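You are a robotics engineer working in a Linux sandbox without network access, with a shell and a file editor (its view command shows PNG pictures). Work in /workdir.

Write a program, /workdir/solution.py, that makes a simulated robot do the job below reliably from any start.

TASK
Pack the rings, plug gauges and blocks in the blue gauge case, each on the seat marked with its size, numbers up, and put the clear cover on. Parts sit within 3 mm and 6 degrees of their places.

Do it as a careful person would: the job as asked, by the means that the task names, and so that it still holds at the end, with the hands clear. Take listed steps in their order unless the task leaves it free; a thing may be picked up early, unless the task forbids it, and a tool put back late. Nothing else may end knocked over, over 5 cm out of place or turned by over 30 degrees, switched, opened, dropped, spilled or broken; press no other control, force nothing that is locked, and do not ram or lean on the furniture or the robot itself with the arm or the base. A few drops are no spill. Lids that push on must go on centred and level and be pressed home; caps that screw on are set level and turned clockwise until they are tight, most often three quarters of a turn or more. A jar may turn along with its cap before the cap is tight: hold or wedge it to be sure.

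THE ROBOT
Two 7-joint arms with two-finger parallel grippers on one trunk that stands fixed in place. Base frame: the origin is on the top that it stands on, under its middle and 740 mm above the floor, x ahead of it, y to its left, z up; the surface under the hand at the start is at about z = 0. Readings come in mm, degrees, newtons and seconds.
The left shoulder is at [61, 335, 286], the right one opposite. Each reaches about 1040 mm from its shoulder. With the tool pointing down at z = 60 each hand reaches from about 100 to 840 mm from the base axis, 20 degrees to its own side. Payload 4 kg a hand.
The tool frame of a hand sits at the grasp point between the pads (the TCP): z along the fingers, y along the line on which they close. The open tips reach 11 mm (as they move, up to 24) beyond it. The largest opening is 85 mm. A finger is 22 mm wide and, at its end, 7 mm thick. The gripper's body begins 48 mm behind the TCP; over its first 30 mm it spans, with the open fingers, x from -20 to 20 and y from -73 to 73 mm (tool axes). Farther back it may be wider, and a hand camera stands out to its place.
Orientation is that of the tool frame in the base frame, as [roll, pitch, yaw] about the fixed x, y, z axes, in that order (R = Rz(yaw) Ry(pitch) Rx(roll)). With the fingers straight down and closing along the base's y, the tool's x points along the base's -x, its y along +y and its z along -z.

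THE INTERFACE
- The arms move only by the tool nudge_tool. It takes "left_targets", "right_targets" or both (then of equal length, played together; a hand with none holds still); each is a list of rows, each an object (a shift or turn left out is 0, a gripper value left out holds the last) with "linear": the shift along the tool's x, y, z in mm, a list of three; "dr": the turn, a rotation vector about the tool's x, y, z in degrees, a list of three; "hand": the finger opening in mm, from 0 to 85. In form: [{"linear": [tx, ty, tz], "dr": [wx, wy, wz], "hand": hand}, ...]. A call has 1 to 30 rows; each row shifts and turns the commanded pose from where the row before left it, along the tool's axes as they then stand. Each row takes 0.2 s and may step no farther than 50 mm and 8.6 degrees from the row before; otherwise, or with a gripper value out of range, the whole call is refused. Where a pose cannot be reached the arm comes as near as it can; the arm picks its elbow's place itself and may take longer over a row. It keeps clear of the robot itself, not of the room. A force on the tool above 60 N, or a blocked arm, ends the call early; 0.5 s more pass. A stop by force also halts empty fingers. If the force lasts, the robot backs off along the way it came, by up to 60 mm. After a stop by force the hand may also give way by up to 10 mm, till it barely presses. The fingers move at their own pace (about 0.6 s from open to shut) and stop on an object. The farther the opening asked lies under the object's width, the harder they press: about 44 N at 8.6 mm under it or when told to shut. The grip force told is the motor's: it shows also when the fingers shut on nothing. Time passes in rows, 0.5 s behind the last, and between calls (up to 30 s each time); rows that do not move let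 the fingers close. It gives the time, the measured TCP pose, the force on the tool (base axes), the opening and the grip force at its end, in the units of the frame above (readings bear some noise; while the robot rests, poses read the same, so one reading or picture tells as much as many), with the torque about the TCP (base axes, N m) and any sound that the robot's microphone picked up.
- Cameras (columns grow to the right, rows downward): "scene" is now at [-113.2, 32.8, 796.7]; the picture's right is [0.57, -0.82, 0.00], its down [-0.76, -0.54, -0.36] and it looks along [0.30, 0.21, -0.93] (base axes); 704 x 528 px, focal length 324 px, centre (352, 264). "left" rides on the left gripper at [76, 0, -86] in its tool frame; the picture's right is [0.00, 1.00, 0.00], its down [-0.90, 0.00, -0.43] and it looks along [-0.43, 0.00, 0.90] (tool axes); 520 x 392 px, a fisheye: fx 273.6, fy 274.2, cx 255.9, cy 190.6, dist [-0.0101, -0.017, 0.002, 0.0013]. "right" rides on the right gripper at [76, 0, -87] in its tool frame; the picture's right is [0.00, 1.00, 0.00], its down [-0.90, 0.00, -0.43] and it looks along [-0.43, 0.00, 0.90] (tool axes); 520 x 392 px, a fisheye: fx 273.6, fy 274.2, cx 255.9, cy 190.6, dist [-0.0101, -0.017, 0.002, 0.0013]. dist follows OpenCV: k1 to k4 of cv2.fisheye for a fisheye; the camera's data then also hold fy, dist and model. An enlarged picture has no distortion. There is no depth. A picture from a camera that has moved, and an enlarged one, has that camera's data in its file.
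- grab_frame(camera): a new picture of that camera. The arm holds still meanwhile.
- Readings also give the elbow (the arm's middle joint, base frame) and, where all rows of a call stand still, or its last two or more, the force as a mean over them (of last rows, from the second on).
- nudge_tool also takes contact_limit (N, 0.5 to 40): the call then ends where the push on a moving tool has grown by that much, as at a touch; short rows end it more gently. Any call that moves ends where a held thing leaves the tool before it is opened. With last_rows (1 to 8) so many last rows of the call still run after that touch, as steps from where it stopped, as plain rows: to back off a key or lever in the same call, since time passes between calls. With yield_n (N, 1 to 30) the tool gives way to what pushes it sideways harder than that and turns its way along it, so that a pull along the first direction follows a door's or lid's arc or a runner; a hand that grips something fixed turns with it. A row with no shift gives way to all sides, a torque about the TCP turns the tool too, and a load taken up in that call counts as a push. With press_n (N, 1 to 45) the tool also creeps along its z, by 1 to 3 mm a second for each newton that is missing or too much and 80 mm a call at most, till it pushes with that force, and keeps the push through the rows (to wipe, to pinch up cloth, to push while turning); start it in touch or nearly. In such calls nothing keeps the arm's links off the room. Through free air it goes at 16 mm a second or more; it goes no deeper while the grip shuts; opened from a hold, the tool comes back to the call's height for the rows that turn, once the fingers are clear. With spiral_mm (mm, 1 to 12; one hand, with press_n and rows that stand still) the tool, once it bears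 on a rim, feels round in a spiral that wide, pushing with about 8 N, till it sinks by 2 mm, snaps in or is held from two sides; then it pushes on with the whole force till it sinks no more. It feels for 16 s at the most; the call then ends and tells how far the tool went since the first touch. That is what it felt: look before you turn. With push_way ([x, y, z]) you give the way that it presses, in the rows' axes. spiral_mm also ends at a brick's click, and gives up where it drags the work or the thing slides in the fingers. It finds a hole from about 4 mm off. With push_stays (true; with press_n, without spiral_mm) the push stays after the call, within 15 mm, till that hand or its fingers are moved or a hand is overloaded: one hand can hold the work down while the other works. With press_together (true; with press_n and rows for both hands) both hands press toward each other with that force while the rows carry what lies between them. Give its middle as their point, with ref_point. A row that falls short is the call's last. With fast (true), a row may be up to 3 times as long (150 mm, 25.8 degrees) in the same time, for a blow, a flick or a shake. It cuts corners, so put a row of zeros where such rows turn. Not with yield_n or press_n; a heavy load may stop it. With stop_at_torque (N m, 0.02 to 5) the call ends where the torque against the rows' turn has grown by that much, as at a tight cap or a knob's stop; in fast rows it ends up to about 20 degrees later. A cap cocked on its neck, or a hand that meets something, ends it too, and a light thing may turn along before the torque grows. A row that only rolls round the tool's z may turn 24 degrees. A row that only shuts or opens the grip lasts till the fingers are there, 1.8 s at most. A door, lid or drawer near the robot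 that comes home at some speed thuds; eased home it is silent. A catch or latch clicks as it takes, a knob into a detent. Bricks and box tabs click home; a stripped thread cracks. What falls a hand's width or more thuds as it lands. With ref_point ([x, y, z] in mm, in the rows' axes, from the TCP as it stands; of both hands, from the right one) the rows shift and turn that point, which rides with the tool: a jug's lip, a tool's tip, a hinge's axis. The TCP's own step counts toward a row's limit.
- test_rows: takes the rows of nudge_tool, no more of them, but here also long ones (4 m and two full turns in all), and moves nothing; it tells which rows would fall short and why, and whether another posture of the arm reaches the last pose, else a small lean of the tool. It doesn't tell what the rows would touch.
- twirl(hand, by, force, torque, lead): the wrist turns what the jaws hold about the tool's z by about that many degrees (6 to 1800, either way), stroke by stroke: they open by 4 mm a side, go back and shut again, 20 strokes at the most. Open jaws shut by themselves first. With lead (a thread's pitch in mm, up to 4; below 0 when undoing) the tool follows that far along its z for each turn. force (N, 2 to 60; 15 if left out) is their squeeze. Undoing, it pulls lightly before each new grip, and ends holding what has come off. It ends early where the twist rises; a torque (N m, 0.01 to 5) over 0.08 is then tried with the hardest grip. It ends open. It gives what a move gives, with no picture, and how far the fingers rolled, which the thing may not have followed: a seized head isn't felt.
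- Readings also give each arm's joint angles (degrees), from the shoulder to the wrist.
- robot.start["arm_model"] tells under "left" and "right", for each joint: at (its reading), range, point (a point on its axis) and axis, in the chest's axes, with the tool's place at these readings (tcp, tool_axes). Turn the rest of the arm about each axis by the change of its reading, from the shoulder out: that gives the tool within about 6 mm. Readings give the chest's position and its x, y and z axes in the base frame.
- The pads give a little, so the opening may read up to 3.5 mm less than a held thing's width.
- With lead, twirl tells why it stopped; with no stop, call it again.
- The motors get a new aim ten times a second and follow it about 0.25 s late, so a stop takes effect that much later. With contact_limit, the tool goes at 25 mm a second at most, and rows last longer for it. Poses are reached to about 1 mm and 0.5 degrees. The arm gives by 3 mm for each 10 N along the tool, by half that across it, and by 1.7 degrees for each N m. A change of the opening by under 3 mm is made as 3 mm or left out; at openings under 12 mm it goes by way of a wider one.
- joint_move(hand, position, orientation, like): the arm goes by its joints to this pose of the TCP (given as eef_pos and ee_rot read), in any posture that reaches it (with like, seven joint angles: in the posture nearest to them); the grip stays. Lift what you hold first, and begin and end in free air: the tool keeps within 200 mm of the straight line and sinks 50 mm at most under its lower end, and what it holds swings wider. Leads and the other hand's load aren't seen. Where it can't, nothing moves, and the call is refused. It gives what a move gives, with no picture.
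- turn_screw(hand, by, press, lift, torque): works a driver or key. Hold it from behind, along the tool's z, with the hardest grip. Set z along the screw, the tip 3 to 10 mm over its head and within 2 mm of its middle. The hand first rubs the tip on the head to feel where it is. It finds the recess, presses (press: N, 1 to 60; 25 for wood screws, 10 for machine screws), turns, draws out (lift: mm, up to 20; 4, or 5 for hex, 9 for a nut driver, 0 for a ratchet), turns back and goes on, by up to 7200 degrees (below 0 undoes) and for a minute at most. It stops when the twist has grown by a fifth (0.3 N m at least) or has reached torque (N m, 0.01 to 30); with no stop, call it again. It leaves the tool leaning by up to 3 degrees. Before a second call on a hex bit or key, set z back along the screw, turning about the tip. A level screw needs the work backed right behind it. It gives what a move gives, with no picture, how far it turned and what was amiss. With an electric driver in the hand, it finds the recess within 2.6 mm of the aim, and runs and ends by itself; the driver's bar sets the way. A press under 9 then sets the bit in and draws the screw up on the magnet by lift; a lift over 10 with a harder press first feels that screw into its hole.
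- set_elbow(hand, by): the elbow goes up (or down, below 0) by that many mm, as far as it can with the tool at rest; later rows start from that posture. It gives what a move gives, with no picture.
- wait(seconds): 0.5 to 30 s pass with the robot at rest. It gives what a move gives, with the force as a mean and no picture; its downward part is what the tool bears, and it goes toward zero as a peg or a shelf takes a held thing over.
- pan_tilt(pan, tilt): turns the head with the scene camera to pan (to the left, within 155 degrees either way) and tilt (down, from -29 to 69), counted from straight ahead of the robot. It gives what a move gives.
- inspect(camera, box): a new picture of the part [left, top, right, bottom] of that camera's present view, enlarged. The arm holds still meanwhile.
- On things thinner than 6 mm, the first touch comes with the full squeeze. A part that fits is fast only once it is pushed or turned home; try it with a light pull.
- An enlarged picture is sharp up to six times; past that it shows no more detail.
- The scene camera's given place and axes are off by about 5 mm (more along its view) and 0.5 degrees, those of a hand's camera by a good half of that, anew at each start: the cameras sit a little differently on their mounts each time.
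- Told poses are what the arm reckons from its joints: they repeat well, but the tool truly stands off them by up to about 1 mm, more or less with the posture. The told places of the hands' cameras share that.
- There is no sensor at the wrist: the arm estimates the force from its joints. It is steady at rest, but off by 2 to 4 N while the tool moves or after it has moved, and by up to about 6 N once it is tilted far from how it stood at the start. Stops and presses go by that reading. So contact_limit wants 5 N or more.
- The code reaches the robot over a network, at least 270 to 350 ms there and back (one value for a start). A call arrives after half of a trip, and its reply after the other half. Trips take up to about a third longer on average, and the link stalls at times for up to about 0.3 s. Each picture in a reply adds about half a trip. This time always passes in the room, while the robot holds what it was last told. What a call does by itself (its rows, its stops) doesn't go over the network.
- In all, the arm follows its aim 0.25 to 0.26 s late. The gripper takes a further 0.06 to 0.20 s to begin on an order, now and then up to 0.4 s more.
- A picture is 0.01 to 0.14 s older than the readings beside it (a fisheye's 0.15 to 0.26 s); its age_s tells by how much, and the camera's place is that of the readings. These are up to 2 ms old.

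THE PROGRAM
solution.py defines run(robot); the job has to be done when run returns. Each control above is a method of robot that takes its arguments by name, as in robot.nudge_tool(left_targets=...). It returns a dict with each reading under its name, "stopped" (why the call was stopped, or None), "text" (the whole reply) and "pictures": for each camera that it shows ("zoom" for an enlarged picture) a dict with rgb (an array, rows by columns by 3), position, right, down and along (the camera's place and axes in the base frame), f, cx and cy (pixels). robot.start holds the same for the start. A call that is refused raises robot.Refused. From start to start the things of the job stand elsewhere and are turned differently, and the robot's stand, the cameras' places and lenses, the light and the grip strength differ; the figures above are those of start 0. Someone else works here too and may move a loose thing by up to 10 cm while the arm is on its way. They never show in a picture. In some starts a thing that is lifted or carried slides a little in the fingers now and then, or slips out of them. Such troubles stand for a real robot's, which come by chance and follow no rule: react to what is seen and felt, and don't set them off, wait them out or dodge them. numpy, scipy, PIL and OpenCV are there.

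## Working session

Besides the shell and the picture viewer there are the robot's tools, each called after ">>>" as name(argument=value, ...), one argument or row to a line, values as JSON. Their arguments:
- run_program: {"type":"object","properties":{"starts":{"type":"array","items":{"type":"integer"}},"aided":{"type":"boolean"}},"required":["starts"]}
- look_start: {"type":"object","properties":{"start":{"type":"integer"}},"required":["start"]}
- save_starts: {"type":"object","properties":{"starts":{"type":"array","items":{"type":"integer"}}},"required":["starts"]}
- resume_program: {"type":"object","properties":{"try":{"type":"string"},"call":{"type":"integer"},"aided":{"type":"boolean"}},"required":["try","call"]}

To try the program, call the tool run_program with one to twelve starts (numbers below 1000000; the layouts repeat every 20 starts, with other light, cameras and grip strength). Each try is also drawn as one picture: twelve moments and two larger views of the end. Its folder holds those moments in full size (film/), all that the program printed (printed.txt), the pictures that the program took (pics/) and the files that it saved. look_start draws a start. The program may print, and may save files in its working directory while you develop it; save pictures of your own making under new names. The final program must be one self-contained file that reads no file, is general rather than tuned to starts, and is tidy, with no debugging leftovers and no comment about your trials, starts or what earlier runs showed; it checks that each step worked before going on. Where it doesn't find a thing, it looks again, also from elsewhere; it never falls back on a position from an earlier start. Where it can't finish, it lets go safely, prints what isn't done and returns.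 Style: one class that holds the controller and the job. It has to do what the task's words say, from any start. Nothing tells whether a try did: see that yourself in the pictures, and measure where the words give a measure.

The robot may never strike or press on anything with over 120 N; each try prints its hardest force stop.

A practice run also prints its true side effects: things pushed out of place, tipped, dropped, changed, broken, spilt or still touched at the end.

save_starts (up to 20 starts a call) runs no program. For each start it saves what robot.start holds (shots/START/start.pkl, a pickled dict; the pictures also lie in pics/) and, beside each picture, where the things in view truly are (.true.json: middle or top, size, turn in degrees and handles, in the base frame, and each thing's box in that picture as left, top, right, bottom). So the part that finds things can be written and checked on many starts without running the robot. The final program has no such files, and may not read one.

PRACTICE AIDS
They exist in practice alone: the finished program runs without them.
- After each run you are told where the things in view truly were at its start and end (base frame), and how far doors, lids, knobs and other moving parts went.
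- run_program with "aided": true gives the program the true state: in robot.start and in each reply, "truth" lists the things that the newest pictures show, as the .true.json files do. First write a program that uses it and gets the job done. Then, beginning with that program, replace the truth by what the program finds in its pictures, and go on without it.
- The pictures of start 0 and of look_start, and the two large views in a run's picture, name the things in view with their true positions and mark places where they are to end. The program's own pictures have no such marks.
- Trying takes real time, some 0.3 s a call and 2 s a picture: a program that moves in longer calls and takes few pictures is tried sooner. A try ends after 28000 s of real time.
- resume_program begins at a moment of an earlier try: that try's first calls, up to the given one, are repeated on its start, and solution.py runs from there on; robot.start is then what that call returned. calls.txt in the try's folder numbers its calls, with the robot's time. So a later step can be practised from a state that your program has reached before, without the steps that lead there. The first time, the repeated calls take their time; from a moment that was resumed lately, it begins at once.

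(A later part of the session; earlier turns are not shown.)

View /workdir/pics/m0.png

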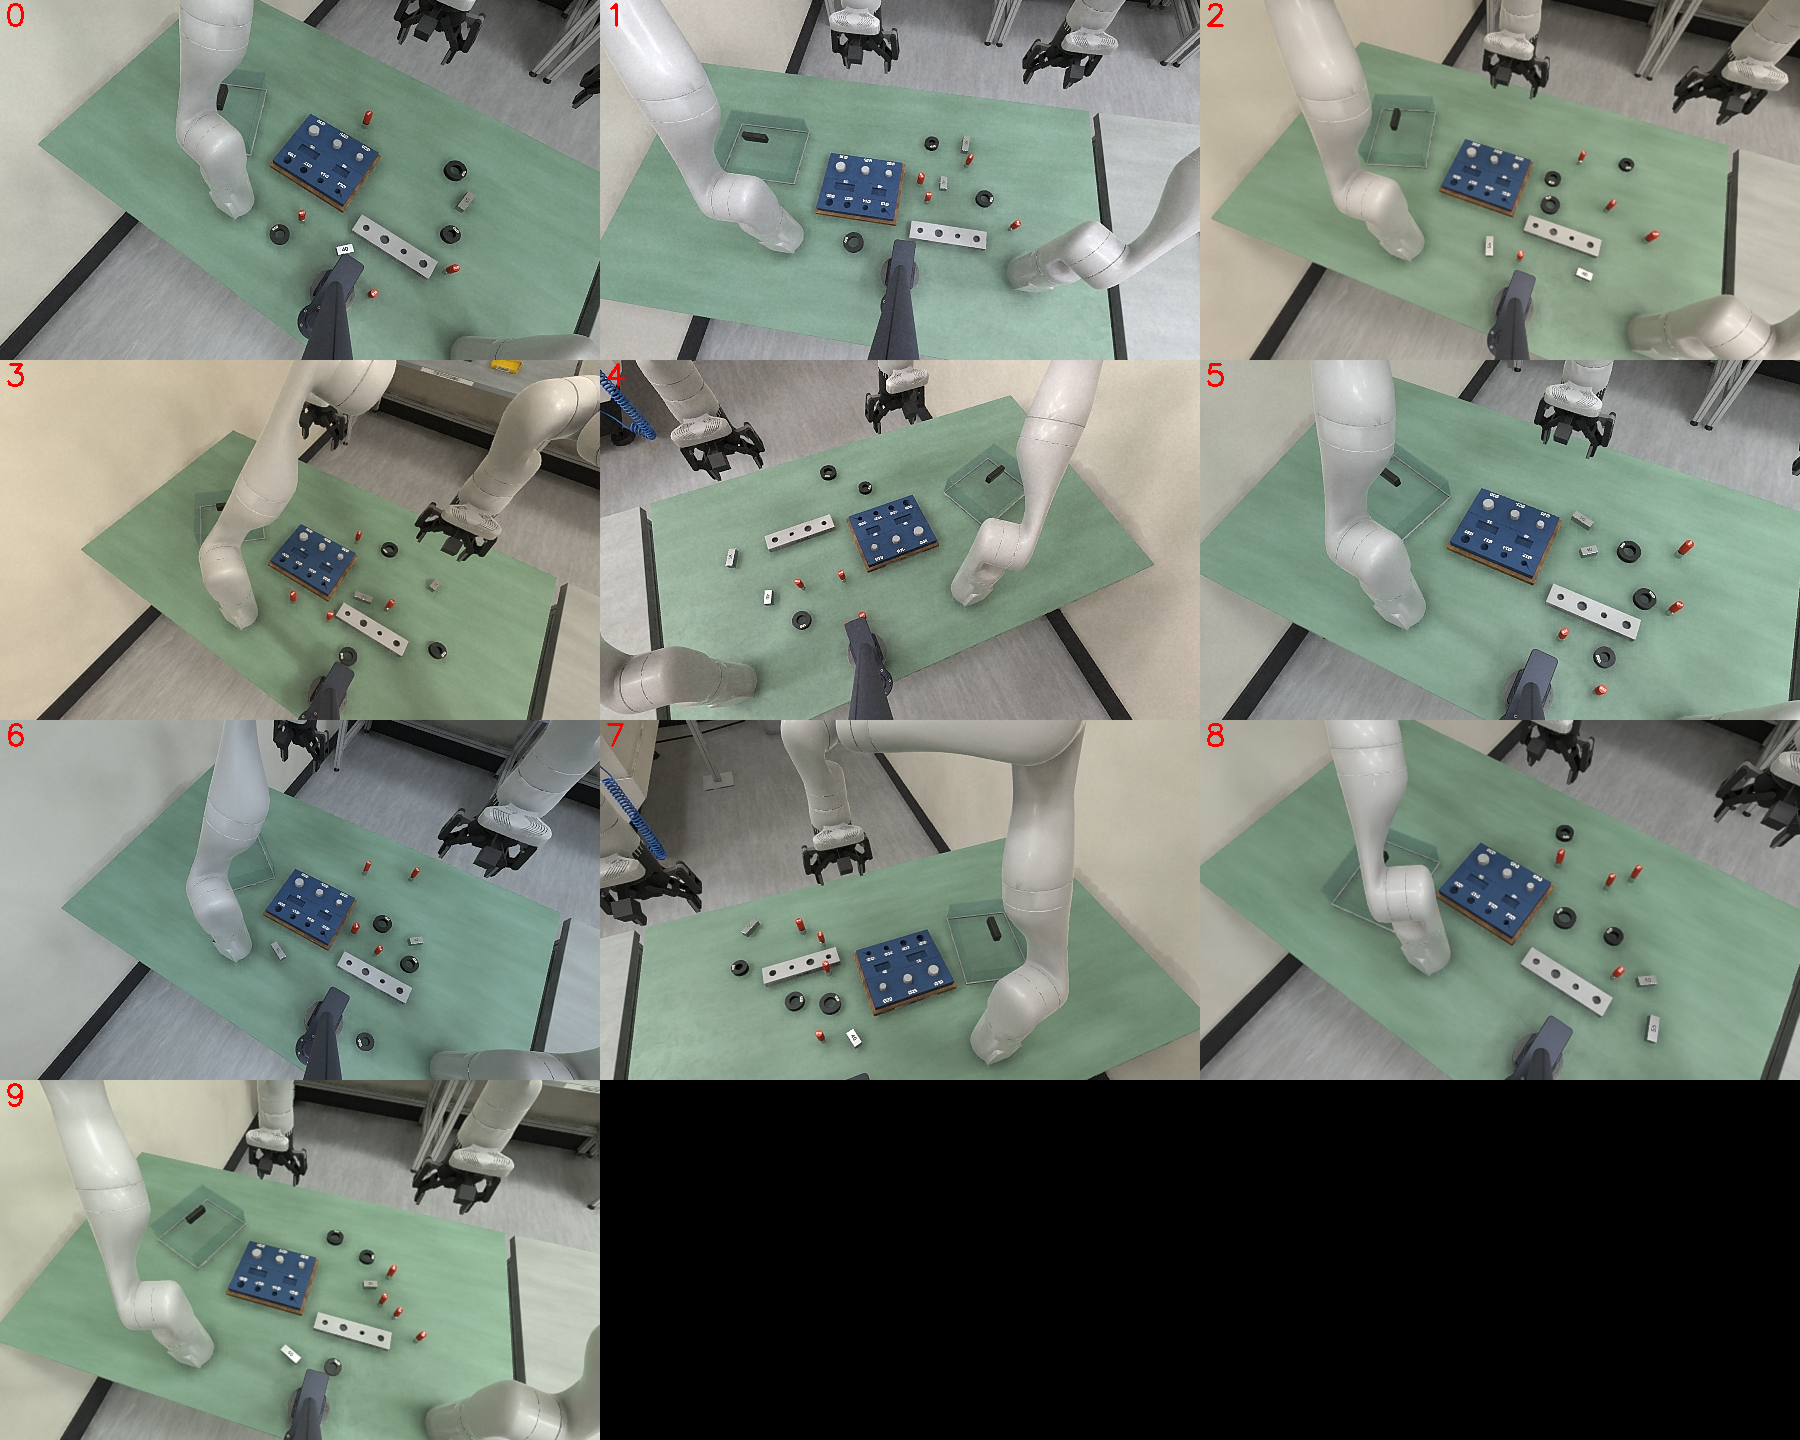

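View /workdir/pics/m1.png

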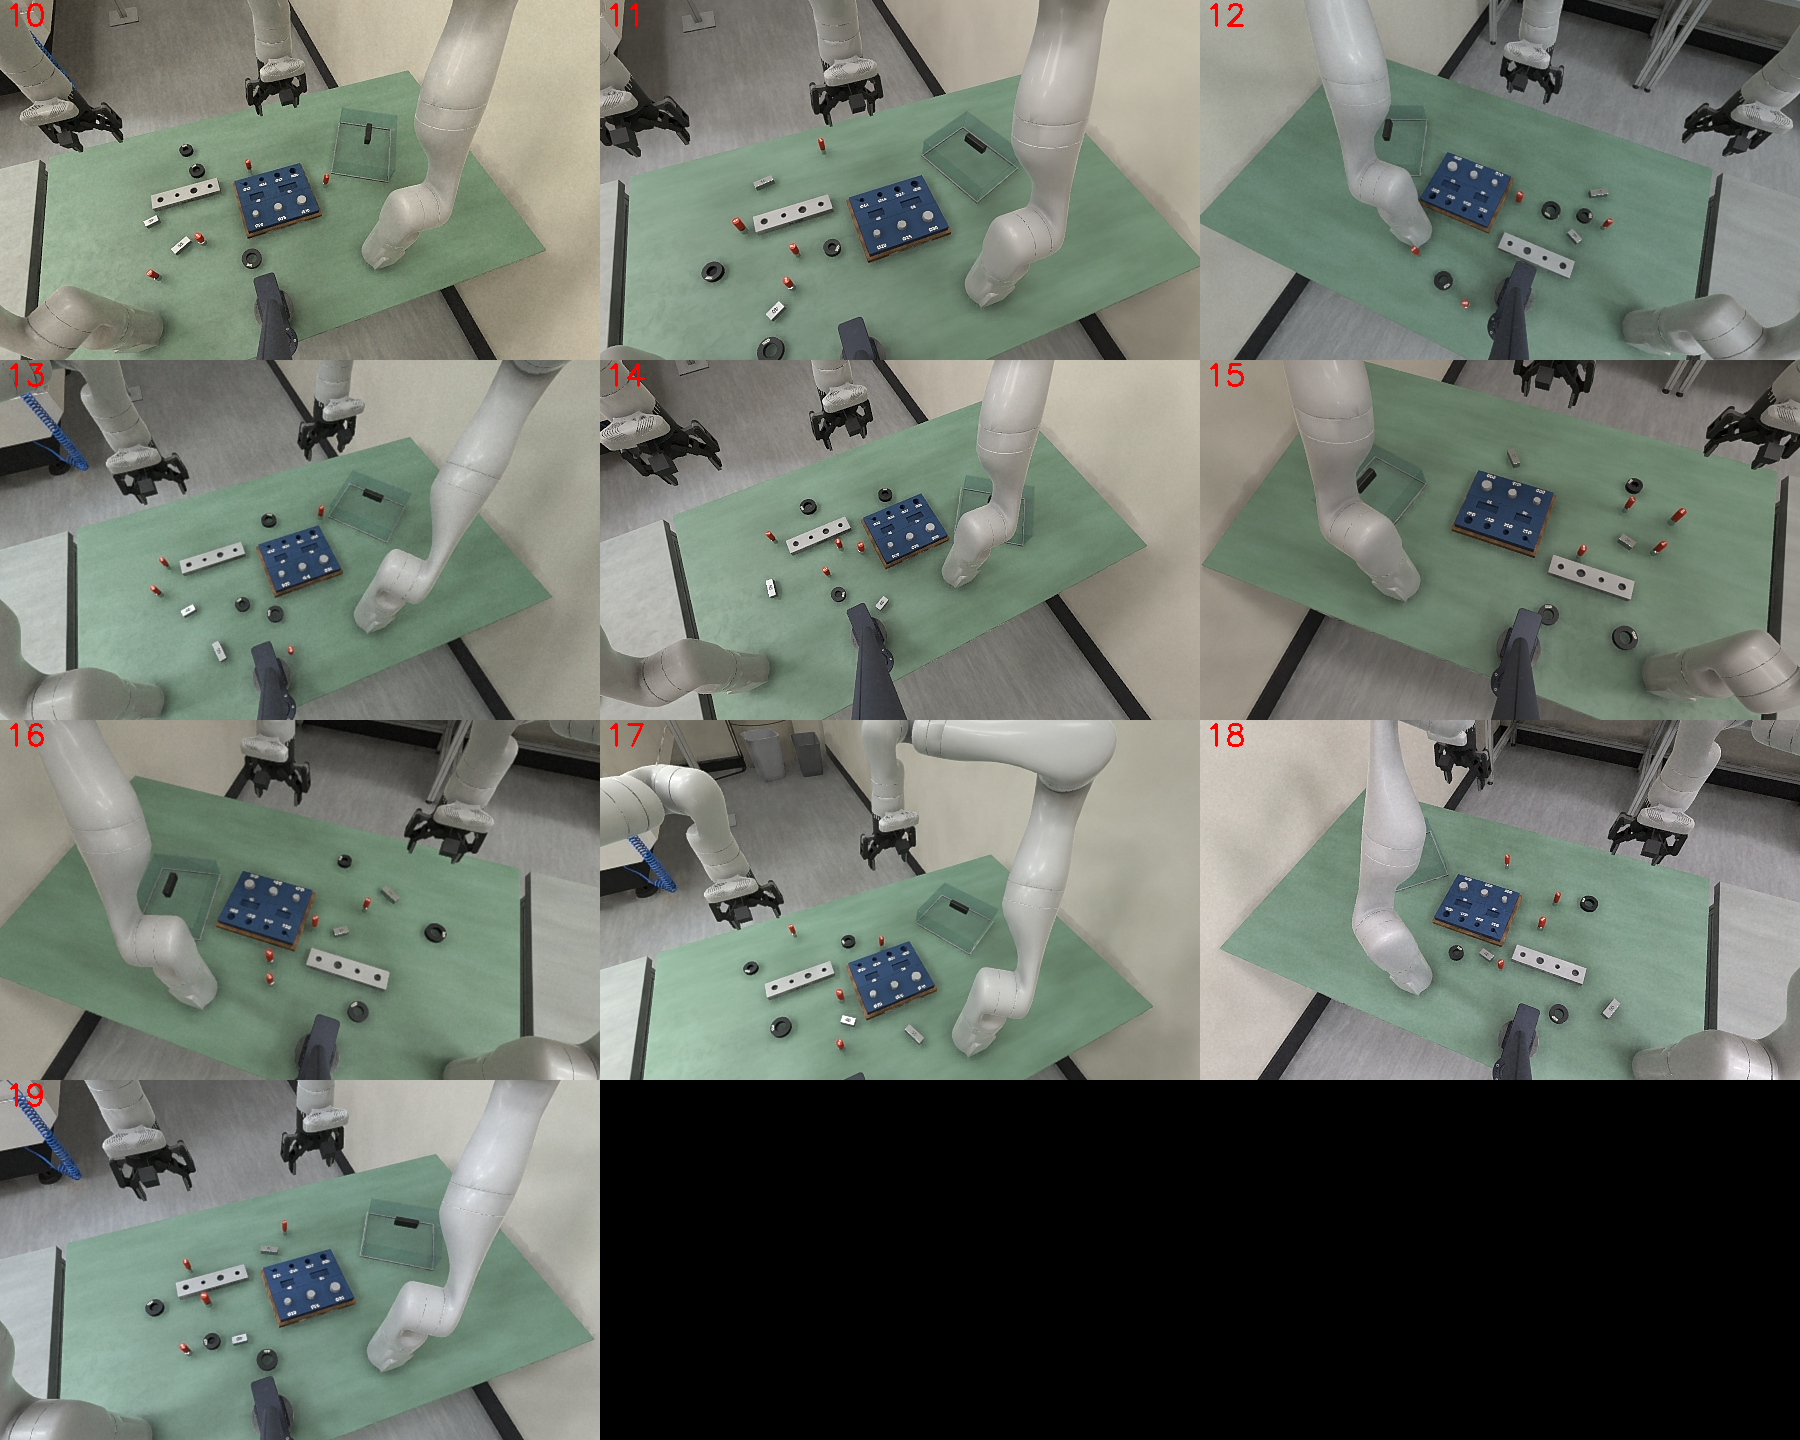

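```bash
mkdir -p /workdir/dev && cd /workdir && cat > dev/base.py <<'EOF'
import numpy as np, cv2, pickle
from scipy.spatial.transform import Rotation as Rot

def down(yaw, tilt=0):
    """tool pointing down; yaw 0: camera nearer the robot looking outward (+x)"""
    return (Rot.from_euler('z', yaw, degrees=True) * Rot.from_euler('xyz', [180, 0, 180], degrees=True) * Rot.from_euler('y', tilt, degrees=True)).as_matrix()

class B:
    def __init__(s, robot):
        s.r = robot; s.st = robot.start; s.log = []
    def call(s, name, **kw):
        s.st = getattr(s.r, name)(**kw)
        return s.st
    def pose(s, h):
        return np.array(s.st[h + '_eef_pos'], float), Rot.from_euler('xyz', s.st[h + '_ee_rot'], degrees=True).as_matrix()
    def rows(s, h, p, R, hand=None, step=45., turn=8.):
        p0, R0 = s.pose(h)
        p = np.array(p, float)
        rv = Rot.from_matrix(R0.T @ R).as_rotvec()
        n = int(max(1, np.ceil(np.linalg.norm(p - p0) / step), np.ceil(np.degrees(np.linalg.norm(rv)) / turn)))
        out = []; Rc = R0
        for i in range(n):
            row = dict(linear=(Rc.T @ (p - p0) / n).tolist(), dr=np.degrees(rv / n).tolist())
            if hand is not None: row['hand'] = hand
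            out.append(row); Rc = Rc @ Rot.from_rotvec(rv / n).as_matrix()
        return out
    def move(s, h, p, R, hand=None, step=45., **kw):
        rows = s.rows(h, p, R, hand, step)
        for i in range(0, len(rows), 30):
            s.call('nudge_tool', **{h + '_targets': rows[i:i + 30]}, **kw)
        p1, R1 = s.pose(h)
        print('move', h, np.round(p, 1), 'err', np.round(p1 - p, 2), np.round(np.degrees(Rot.from_matrix(R1 @ R.T).as_rotvec()), 2), s.st['stopped'], list(s.st['pictures']), s.st['clock'])
    def snap(s, name, cam, box=None):
        r = s.call('grab_frame', camera=cam) if box is None else s.call('inspect', camera=cam, box=box)
        pic = r['pictures'][cam if box is None else 'zoom']
        cv2.imwrite(name + '.png', pic['rgb'][..., ::-1])
        pickle.dump(r, open(name + '.pkl', 'wb'))
        print(name, {k: (v if k != 'rgb' else v.shape) for k, v in pic.items()})
        return pic

def project(pic, P):
    d = np.atleast_2d(P) - pic['position']
    x, y, z = d @ pic['right'], d @ pic['down'], d @ pic['along']
    if pic.get('model') == 'fisheye':
        r = np.hypot(x, y) + 1e-9; t = np.arctan2(r, z); k = pic['dist']
        td = t * (1 + k[0] * t**2 + k[1] * t**4 + k[2] * t**6 + k[3] * t**8)
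        return np.stack([pic['cx'] + pic['f'] * td * x / r, pic['cy'] + pic['fy'] * td * y / r], -1)
    return np.stack([pic['cx'] + pic['f'] * x / z, pic['cy'] + pic.get('fy', pic['f']) * y / z], -1)
EOF
cat dev/base.py > solution.py; cat >> solution.py <<'EOF'

def run(robot):
    b = B(robot)
    T = robot.start['truth']
    print(T)
    print([m for m in dir(robot) if not m.startswith('_')])
    def box(pic, P, r):
        u, v = project(pic, np.array(P, float))[0]
        return [int(u - r * 4 / 3), int(v - r), int(u + r * 4 / 3), int(v + r)]
    b.move('left', [360, 200, 200], down(0))
    print(b.st['text'])
    pic = b.snap('case_a', 'left')
    b.snap('case_az', 'left', box(pic, [285, 200, 48], 130))
    print(b.st['text'])
    b.snap('case_az2', 'left', box(pic, [230, 200, 48], 50))
    b.move('left', [220, 200, 130], down(0))
    pic = b.snap('case_b', 'left')
    b.snap('case_bz', 'left', box(pic, [285, 200, 48], 130))
    b.move('left', [449, 170, 140], down(0))
    pic = b.snap('plug_a', 'left')
    b.snap('plug_az', 'left', box(pic, [449, 170, 31], 40))
    b.move('left', [300, 450, 250], down(0))
    pic = b.snap('cover_a', 'left')
    b.move('left', [200, 500, 220], down(0))
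    pic = b.snap('cover_b', 'left')
    b.snap('cover_bz', 'left', box(pic, [248, 513, 51], 150))
    b.move('right', [461, -103, 100], down(0))
    pic = b.snap('ring_a', 'right')
    b.snap('ring_az', 'right', box(pic, [461, -103, 8], 60))
    b.snap('block_az', 'right', box(pic, [391, -162, 10], 60))
    b.move('right', [199, -199, 140], down(0))
    pic = b.snap('plug_b', 'right')
    b.snap('plug_bz', 'right', box(pic, [199, -199, 31], 40))
    print(b.st['truth'])
    b.snap('scene_z', 'scene', [260, 120, 560, 380])
EOF
```

```text
(no output)
```

>>> run_program(
  starts=[0],
  aided=true,
)

```text
start 0: the program crashed; ended at 3 s after 3 calls; force stops 0; side effects: none; picture: runs/003_start0/film.png
truly, at the start (base frame, mm): setting ring middle [290.0, -169.0, 8.0], turned 73.0 degrees; setting ring middle [46.0, 181.0, 8.0], turned 161.0 degrees; setting ring middle [461.0, -103.0, 8.0], turned -1.0 degrees; plug gauge middle [199.0, -199.0, 31.0], turned 138.0 degrees; plug gauge middle [46.0, -76.0, 31.0], turned -19.0 degrees; plug gauge middle [109.0, 158.0, 31.0], turned -50.0 degrees; plug gauge middle [449.0, 170.0, 31.0], turned 165.0 degrees; length block middle [105.0, 28.0, 10.0], turned -43.0 degrees; length block middle [391.0, -162.0, 10.0], turned 174.0 degrees; dust cover middle [248.0, 513.0, 51.0], turned -155.0 degrees; gauge case middle [285.0, 200.0, 24.0], turned 90.0 degrees; plug gauge stand middle [180.0, -65.0, 11.0], turned 90.0 degrees
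truly, at the end (base frame, mm): setting ring middle [290.0, -169.0, 8.0], turned 73.0 degrees; setting ring middle [46.0, 181.0, 8.0], turned 161.0 degrees; setting ring middle [461.0, -103.0, 8.0], turned -1.0 degrees; plug gauge middle [199.0, -199.0, 31.0], turned 138.0 degrees; plug gauge middle [46.0, -76.0, 31.0], turned -19.0 degrees; plug gauge middle [109.0, 158.0, 31.0], turned -50.0 degrees; plug gauge middle [449.0, 170.0, 31.0], turned 165.0 degrees; length block middle [105.0, 28.0, 10.0], turned -43.0 degrees; length block middle [391.0, -162.0, 10.0], turned 174.0 degrees; dust cover middle [248.0, 513.0, 51.0], turned -155.0 degrees; gauge case middle [285.0, 200.0, 24.0], turned 90.0 degrees; plug gauge stand middle [180.0, -65.0, 11.0], turned 90.0 degrees
me': 'gauge case', 'centre': [285.0, 200.0, 24.0], 'size': [236.0, 196.0, 48.0], 'yaw': 90.0, 'tilt': 0, 'foot_top_z': [0.0, 48.0]}, {'name': 'plug gauge stand', 'centre': [180.0, -65.0, 11.0], 'size': [210.0, 50.0, 22.0], 'yaw': 90.0, 'tilt': 0, 'foot_top_z': [0.0, 22.0]}]
['Refused', 'start']
move left [360 200 200] err [ 0.1 -0.2  0.4] [-0.1 -0.1 -0.2] None [] 1.7
clock: 1.7
left_eef_pos: [360.1, 199.8, 200.4]
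left_ee_rot: [-179.9, 0.1, 179.8]
left_wrist_force: [1.4, 1.4, -0.3]
left_moment: [-0.15, 0.17, 0.03]
left_grip_width: 85.1
left_finger_force: 0.1
left_joint angles: [-2.6, 12.8, -30.5, 115.9, 8.0, 53.2, 148.0]
left_elbow: [148.9, 340.0, 697.0]
right_eef_pos: [496.1, -222.4, 311.5]
right_ee_rot: [179.9, 0.1, -180.0]
right_wrist_force: [-0.2, 0.1, 0.2]
right_moment: [-0.01, -0.04, -0.01]
right_grip_width: 85.1
right_finger_force: 0.1
right_joint angles: [-23.4, 31.8, -63.4, 80.4, 28.3, 84.7, 141.1]
right_elbow: [255.9, -424.1, 646.0]
left joints allow a turn about the tool's z of: [100.0, -340.0]
chest position: [-0.0, -0.1, 285.8]
chest axes: [[1.0, 0.0001, 0.0], [-0.0001, 1.0, 0.0], [0.0, 0.0, 1.0]]
head pan, tilt: [35.1, 68.8]
case_a {'position': array([284. , 200.2, 286.5]), 'right': array([ 0.0038,  1.    , -0.0018]), 'down': array([ 0.9024, -0.0027,  0.4308]), 'along': array([ 0.4308, -0.0033, -0.9024]), 'f': 273.6, 'cx': 255.9, 'cy': 190.6, 'fy': 274.2, 'dist': array([-0.0101, -0.017 ,  0.002 ,  0.0013]), 'model': 'fisheye', 'age_s': 0.165, 'rgb': (392, 520, 3)}
Traceback (most recent call last):
  File "solution.py", line 61, in run
    b.snap('case_az', 'left', box(pic, [285, 200, 48], 130))
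    ~~~~~~^^^^^^^^^^^^^^^^^^^^^^^^^^^^^^^^^^^^^^^^^^^^^^^^^^
  File "solution.py", line 34, in snap
    r = s.call('grab_frame', camera=cam) if box is None else s.call('inspect', camera=cam, box=box)
                                                             ~~~~~~^^^^^^^^^^^^^^^^^^^^^^^^^^^^^^^^
  File "solution.py", line 12, in call
    s.st = getattr(s.r, name)(**kw)
           ~~~~~~~~~~~~~~~~~~^^^^^^
Refused: -60 is not a number from 0 to 392
```

```bash
cd /workdir && python3 - <<'EOF'
s=open('solution.py').read()
s=s.replace("return [int(u - r * 4 / 3), int(v - r), int(u + r * 4 / 3), int(v + r)]","return [max(0,int(u - r * 4 / 3)), max(0,int(v - r)), min(520,int(u + r * 4 / 3)), min(392,int(v + r))]")
s=s.replace("b.move('left', [360, 200, 200], down(0))","b.move('left', [280, 200, 200], down(0))").replace("[220, 200, 130]","[260, 200, 130]").replace("    print(T)\n","").replace("    print(b.st['truth'])\n","")
open('solution.py','w').write(s)
EOF
```

```text
(no output)
```

>>> run_program(
  starts=[0],
  aided=true,
)

```text
start 0: the program crashed; ended at 4 s after 4 calls; force stops 0; side effects: none; picture: runs/004_start0/film.png
truly, at the start (base frame, mm): setting ring middle [290.0, -169.0, 8.0], turned 73.0 degrees; setting ring middle [46.0, 181.0, 8.0], turned 161.0 degrees; setting ring middle [461.0, -103.0, 8.0], turned -1.0 degrees; plug gauge middle [199.0, -199.0, 31.0], turned 138.0 degrees; plug gauge middle [46.0, -76.0, 31.0], turned -19.0 degrees; plug gauge middle [109.0, 158.0, 31.0], turned -50.0 degrees; plug gauge middle [449.0, 170.0, 31.0], turned 165.0 degrees; length block middle [105.0, 28.0, 10.0], turned -43.0 degrees; length block middle [391.0, -162.0, 10.0], turned 174.0 degrees; dust cover middle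 [248.0, 513.0, 51.0], turned -155.0 degrees; gauge case middle [285.0, 200.0, 24.0], turned 90.0 degrees; plug gauge stand middle [180.0, -65.0, 11.0], turned 90.0 degrees
truly, at the end (base frame, mm): setting ring middle [290.0, -169.0, 8.0], turned 73.0 degrees; setting ring middle [46.0, 181.0, 8.0], turned 161.0 degrees; setting ring middle [461.0, -103.0, 8.0], turned -1.0 degrees; plug gauge middle [199.0, -199.0, 31.0], turned 138.0 degrees; plug gauge middle [46.0, -76.0, 31.0], turned -19.0 degrees; plug gauge middle [109.0, 158.0, 31.0], turned -50.0 degrees; plug gauge middle [449.0, 170.0, 31.0], turned 165.0 degrees; length block middle [105.0, 28.0, 10.0], turned -43.0 degrees; length block middle [391.0, -162.0, 10.0], turned 174.0 degrees; dust cover middle [248.0, 513.0, 51.0], turned -155.0 degrees; gauge case middle [285.0, 200.0, 24.0], turned 90.0 degrees; plug gauge stand middle [180.0, -65.0, 11.0], turned 90.0 degrees
.3 -0.2] [-0.1 -0.1 -0.2] None [] 1.7
clock: 1.7
left_eef_pos: [279.6, 199.7, 199.8]
left_ee_rot: [-179.9, 0.1, 179.8]
left_wrist_force: [1.1, 2.2, -0.2]
left_moment: [-0.3, 0.18, 0.02]
left_grip_width: 85.1
left_finger_force: 0.1
left_joint angles: [-1.1, 2.6, -32.4, 126.7, 1.8, 51.0, 147.9]
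left_elbow: [74.9, 337.0, 706.0]
right_eef_pos: [496.1, -222.4, 311.5]
right_ee_rot: [179.9, 0.1, -180.0]
right_wrist_force: [-0.4, 0.3, 0.4]
right_moment: [-0.07, -0.08, 0.08]
right_grip_width: 85.1
right_finger_force: 0.1
right_joint angles: [-23.4, 31.8, -63.4, 80.4, 28.3, 84.7, 141.1]
right_elbow: [255.9, -424.1, 646.0]
left joints allow a turn about the tool's z of: [30.0, -320.0]
chest position: [-0.0, -0.1, 285.8]
chest axes: [[1.0, 0.0001, 0.0], [-0.0001, 1.0, 0.0], [0.0, 0.0, 1.0]]
head pan, tilt: [35.1, 68.8]
case_a {'position': array([203.7, 199.8, 286.6]), 'right': array([ 0.0034,  1.    , -0.0018]), 'down': array([ 0.9023, -0.0023,  0.4312]), 'along': array([ 0.4312, -0.0031, -0.9023]), 'f': 273.6, 'cx': 255.9, 'cy': 190.6, 'fy': 274.2, 'dist': array([-0.0101, -0.017 ,  0.002 ,  0.0013]), 'model': 'fisheye', 'age_s': 0.162, 'rgb': (392, 520, 3)}
case_az {'position': array([203.9, 199.7, 286.7]), 'right': array([ 0.0036,  1.    , -0.0017]), 'down': array([ 0.9025, -0.0025,  0.4307]), 'along': array([ 0.4307, -0.0031, -0.9025]), 'f': 292.4, 'cx': 258.4, 'cy': 317.0, 'age_s': 0.17, 'rgb': (520, 520, 3)}
1.07 times; it has an f, cx and cy of its own
case_az2 {'position': array([203.9, 199.7, 286.6]), 'right': array([ 0.0036,  1.    , -0.0017]), 'down': array([ 0.9026, -0.0026,  0.4305]), 'along': array([ 0.4305, -0.0031, -0.9026]), 'f': 943.3, 'cx': 257.3, 'cy': 612.0, 'age_s': 0.186, 'rgb': (520, 520, 3)}
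Traceback (most recent call last):
  File "solution.py", line 63, in run
    b.move('left', [260, 200, 130], down(0))
    ~~~~~~^^^^^^^^^^^^^^^^^^^^^^^^^^^^^^^^^^
  File "solution.py", line 28, in move
    rows = s.rows(h, p, R, hand, step)
  File "solution.py", line 17, in rows
    p0, R0 = s.pose(h)
             ~~~~~~^^^
  File "solution.py", line 15, in pose
    return np.array(s.st[h + '_eef_pos'], float), Rot.from_euler('xyz', s.st[h + '_ee_rot'], degrees=True).as_matrix()
                    ~~~~^^^^^^^^^^^^^^^^
KeyError: 'left_eef_pos'
```

```bash
cd /workdir && python3 - <<'EOF'
for f in ['solution.py','dev/base.py']:
    s=open(f).read()
    s=s.replace("""        s.st = getattr(s.r, name)(**kw)
        return s.st""","""        r = getattr(s.r, name)(**kw)
        if 'left_eef_pos' in r: s.st = r
        return r""")
    s=s.replace("""        print(name, {k: (v if k != 'rgb' else v.shape) for k, v in pic.items()})\n""","")
    s=s.replace("    print(b.st['text'])\n","")
    open(f,'w').write(s)
EOF
cat runs/004_start0/calls.txt; ls runs/004_start0 runs/004_start0/*/; python3 -c "
import pickle
print(pickle.load(open('runs/004_start0/case_az.pkl','rb'))['text'])"
```

```text
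1 1.7 s nudge_tool
2 2.1 s grab_frame
3 2.7 s inspect
4 3.3 s inspect
runs/004_start0:
calls.txt
case_a.pkl
case_a.png
case_az.pkl
case_az.png
case_az2.pkl
case_az2.png
film
film.png
pics
printed.txt
solution.py

runs/004_start0/film/:
00_0s.png
01_0s.png
02_0s.png
03_0s.png
04_0s.png
05_0s.png
06_4s.png
07_4s.png
08_4s.png
09_4s.png
10_4s.png
11_4s.png

runs/004_start0/pics/:
000_left.json
000_left.png
000_right.json
000_right.png
000_scene.json
000_scene.png
002_left.json
002_left.png
003_zoom.json
003_zoom.png
004_zoom.json
004_zoom.png
1.07 times; it has an f, cx and cy of its own
```

>>> run_program(
  starts=[0],
  aided=true,
)

```text
start 0: the program ran to its end; ended at 24 s after 23 calls; force stops 0; side effects: none; picture: runs/005_start0/film.png
truly, at the start (base frame, mm): setting ring middle [290.0, -169.0, 8.0], turned 73.0 degrees; setting ring middle [46.0, 181.0, 8.0], turned 161.0 degrees; setting ring middle [461.0, -103.0, 8.0], turned -1.0 degrees; plug gauge middle [199.0, -199.0, 31.0], turned 138.0 degrees; plug gauge middle [46.0, -76.0, 31.0], turned -19.0 degrees; plug gauge middle [109.0, 158.0, 31.0], turned -50.0 degrees; plug gauge middle [449.0, 170.0, 31.0], turned 165.0 degrees; length block middle [105.0, 28.0, 10.0], turned -43.0 degrees; length block middle [391.0, -162.0, 10.0], turned 174.0 degrees; dust cover middle [248.0, 513.0, 51.0], turned -155.0 degrees; gauge case middle [285.0, 200.0, 24.0], turned 90.0 degrees; plug gauge stand middle [180.0, -65.0, 11.0], turned 90.0 degrees
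truly, at the end (base frame, mm): setting ring middle [290.0, -169.0, 8.0], turned 73.0 degrees; setting ring middle [46.0, 181.0, 8.0], turned 161.0 degrees; setting ring middle [461.0, -103.0, 8.0], turned -1.0 degrees; plug gauge middle [199.0, -199.0, 31.0], turned 138.0 degrees; plug gauge middle [46.0, -76.0, 31.0], turned -19.0 degrees; plug gauge middle [109.0, 158.0, 31.0], turned -50.0 degrees; plug gauge middle [449.0, 170.0, 31.0], turned 165.0 degrees; length block middle [105.0, 28.0, 10.0], turned -43.0 degrees; length block middle [391.0, -162.0, 10.0], turned 174.0 degrees; dust cover middle [248.0, 513.0, 51.0], turned -155.0 degrees; plug gauge stand middle [180.0, -65.0, 11.0], turned 90.0 degrees; gauge case middle [285.0, 200.0, 24.0], turned 90.0 degrees
['Refused', 'start']
move left [280 200 200] err [-0.4 -0.3 -0.2] [-0.1 -0.1 -0.2] None [] 1.7
move left [260 200 130] err [ 0.  -0.3  0.5] [0.1 0.2 0.3] None [] 4.8
move left [449 170 140] err [ 0.8 -0.4  0. ] [ 0.2  0.1 -0.2] None [] 7.9
move left [300 450 250] err [-1.8  0.4 -1.4] [-0.4 -0.5  0.2] None [] 12.6
move left [200 500 220] err [ 0.6 -0.5  0.3] [-0.1 -0.1 -0.3] None [] 14.6
move right [ 461 -103  100] err [-0.6  0.1  0.4] [-0.  0.  0.] None [] 18.0
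move right [ 199 -199  140] err [-0.2 -0.7  0.3] [-0.  -0.2  0. ] None [] 22.2
```

```bash
cd /workdir && cat > dev/mont.py <<'EOF'
import sys, cv2, numpy as np
def mont(ims, cols, size=520):
    out=[]
    for im in ims:
        k=size/max(im.shape[:2]); im=cv2.resize(im,None,fx=k,fy=k,interpolation=cv2.INTER_AREA if k<1 else cv2.INTER_LINEAR)
        out.append(im)
    H=max(i.shape[0] for i in out); W=max(i.shape[1] for i in out)
    out=[np.pad(i,((0,H-i.shape[0]),(0,W-i.shape[1]),(0,0))) for i in out]
    while len(out)%cols: out.append(out[0]*0)
    return np.vstack([np.hstack(out[i:i+cols]) for i in range(0,len(out),cols)])
if __name__=='__main__':
    cv2.imwrite(sys.argv[1], mont([cv2.imread(f) for f in sys.argv[4:]], int(sys.argv[2]), int(sys.argv[3])))
EOF
cd runs/005_start0 && python3 ../../dev/mont.py ../../pics/a.png 3 520 case_a.png case_az.png case_az2.png case_b.png case_bz.png plug_a.png && python3 ../../dev/mont.py ../../pics/b.png 3 520 plug_az.png plug_bz.png ring_az.png block_az.png ring_a.png scene_z.png cover_a.png cover_b.png cover_bz.png
```

```text
(no output)
```

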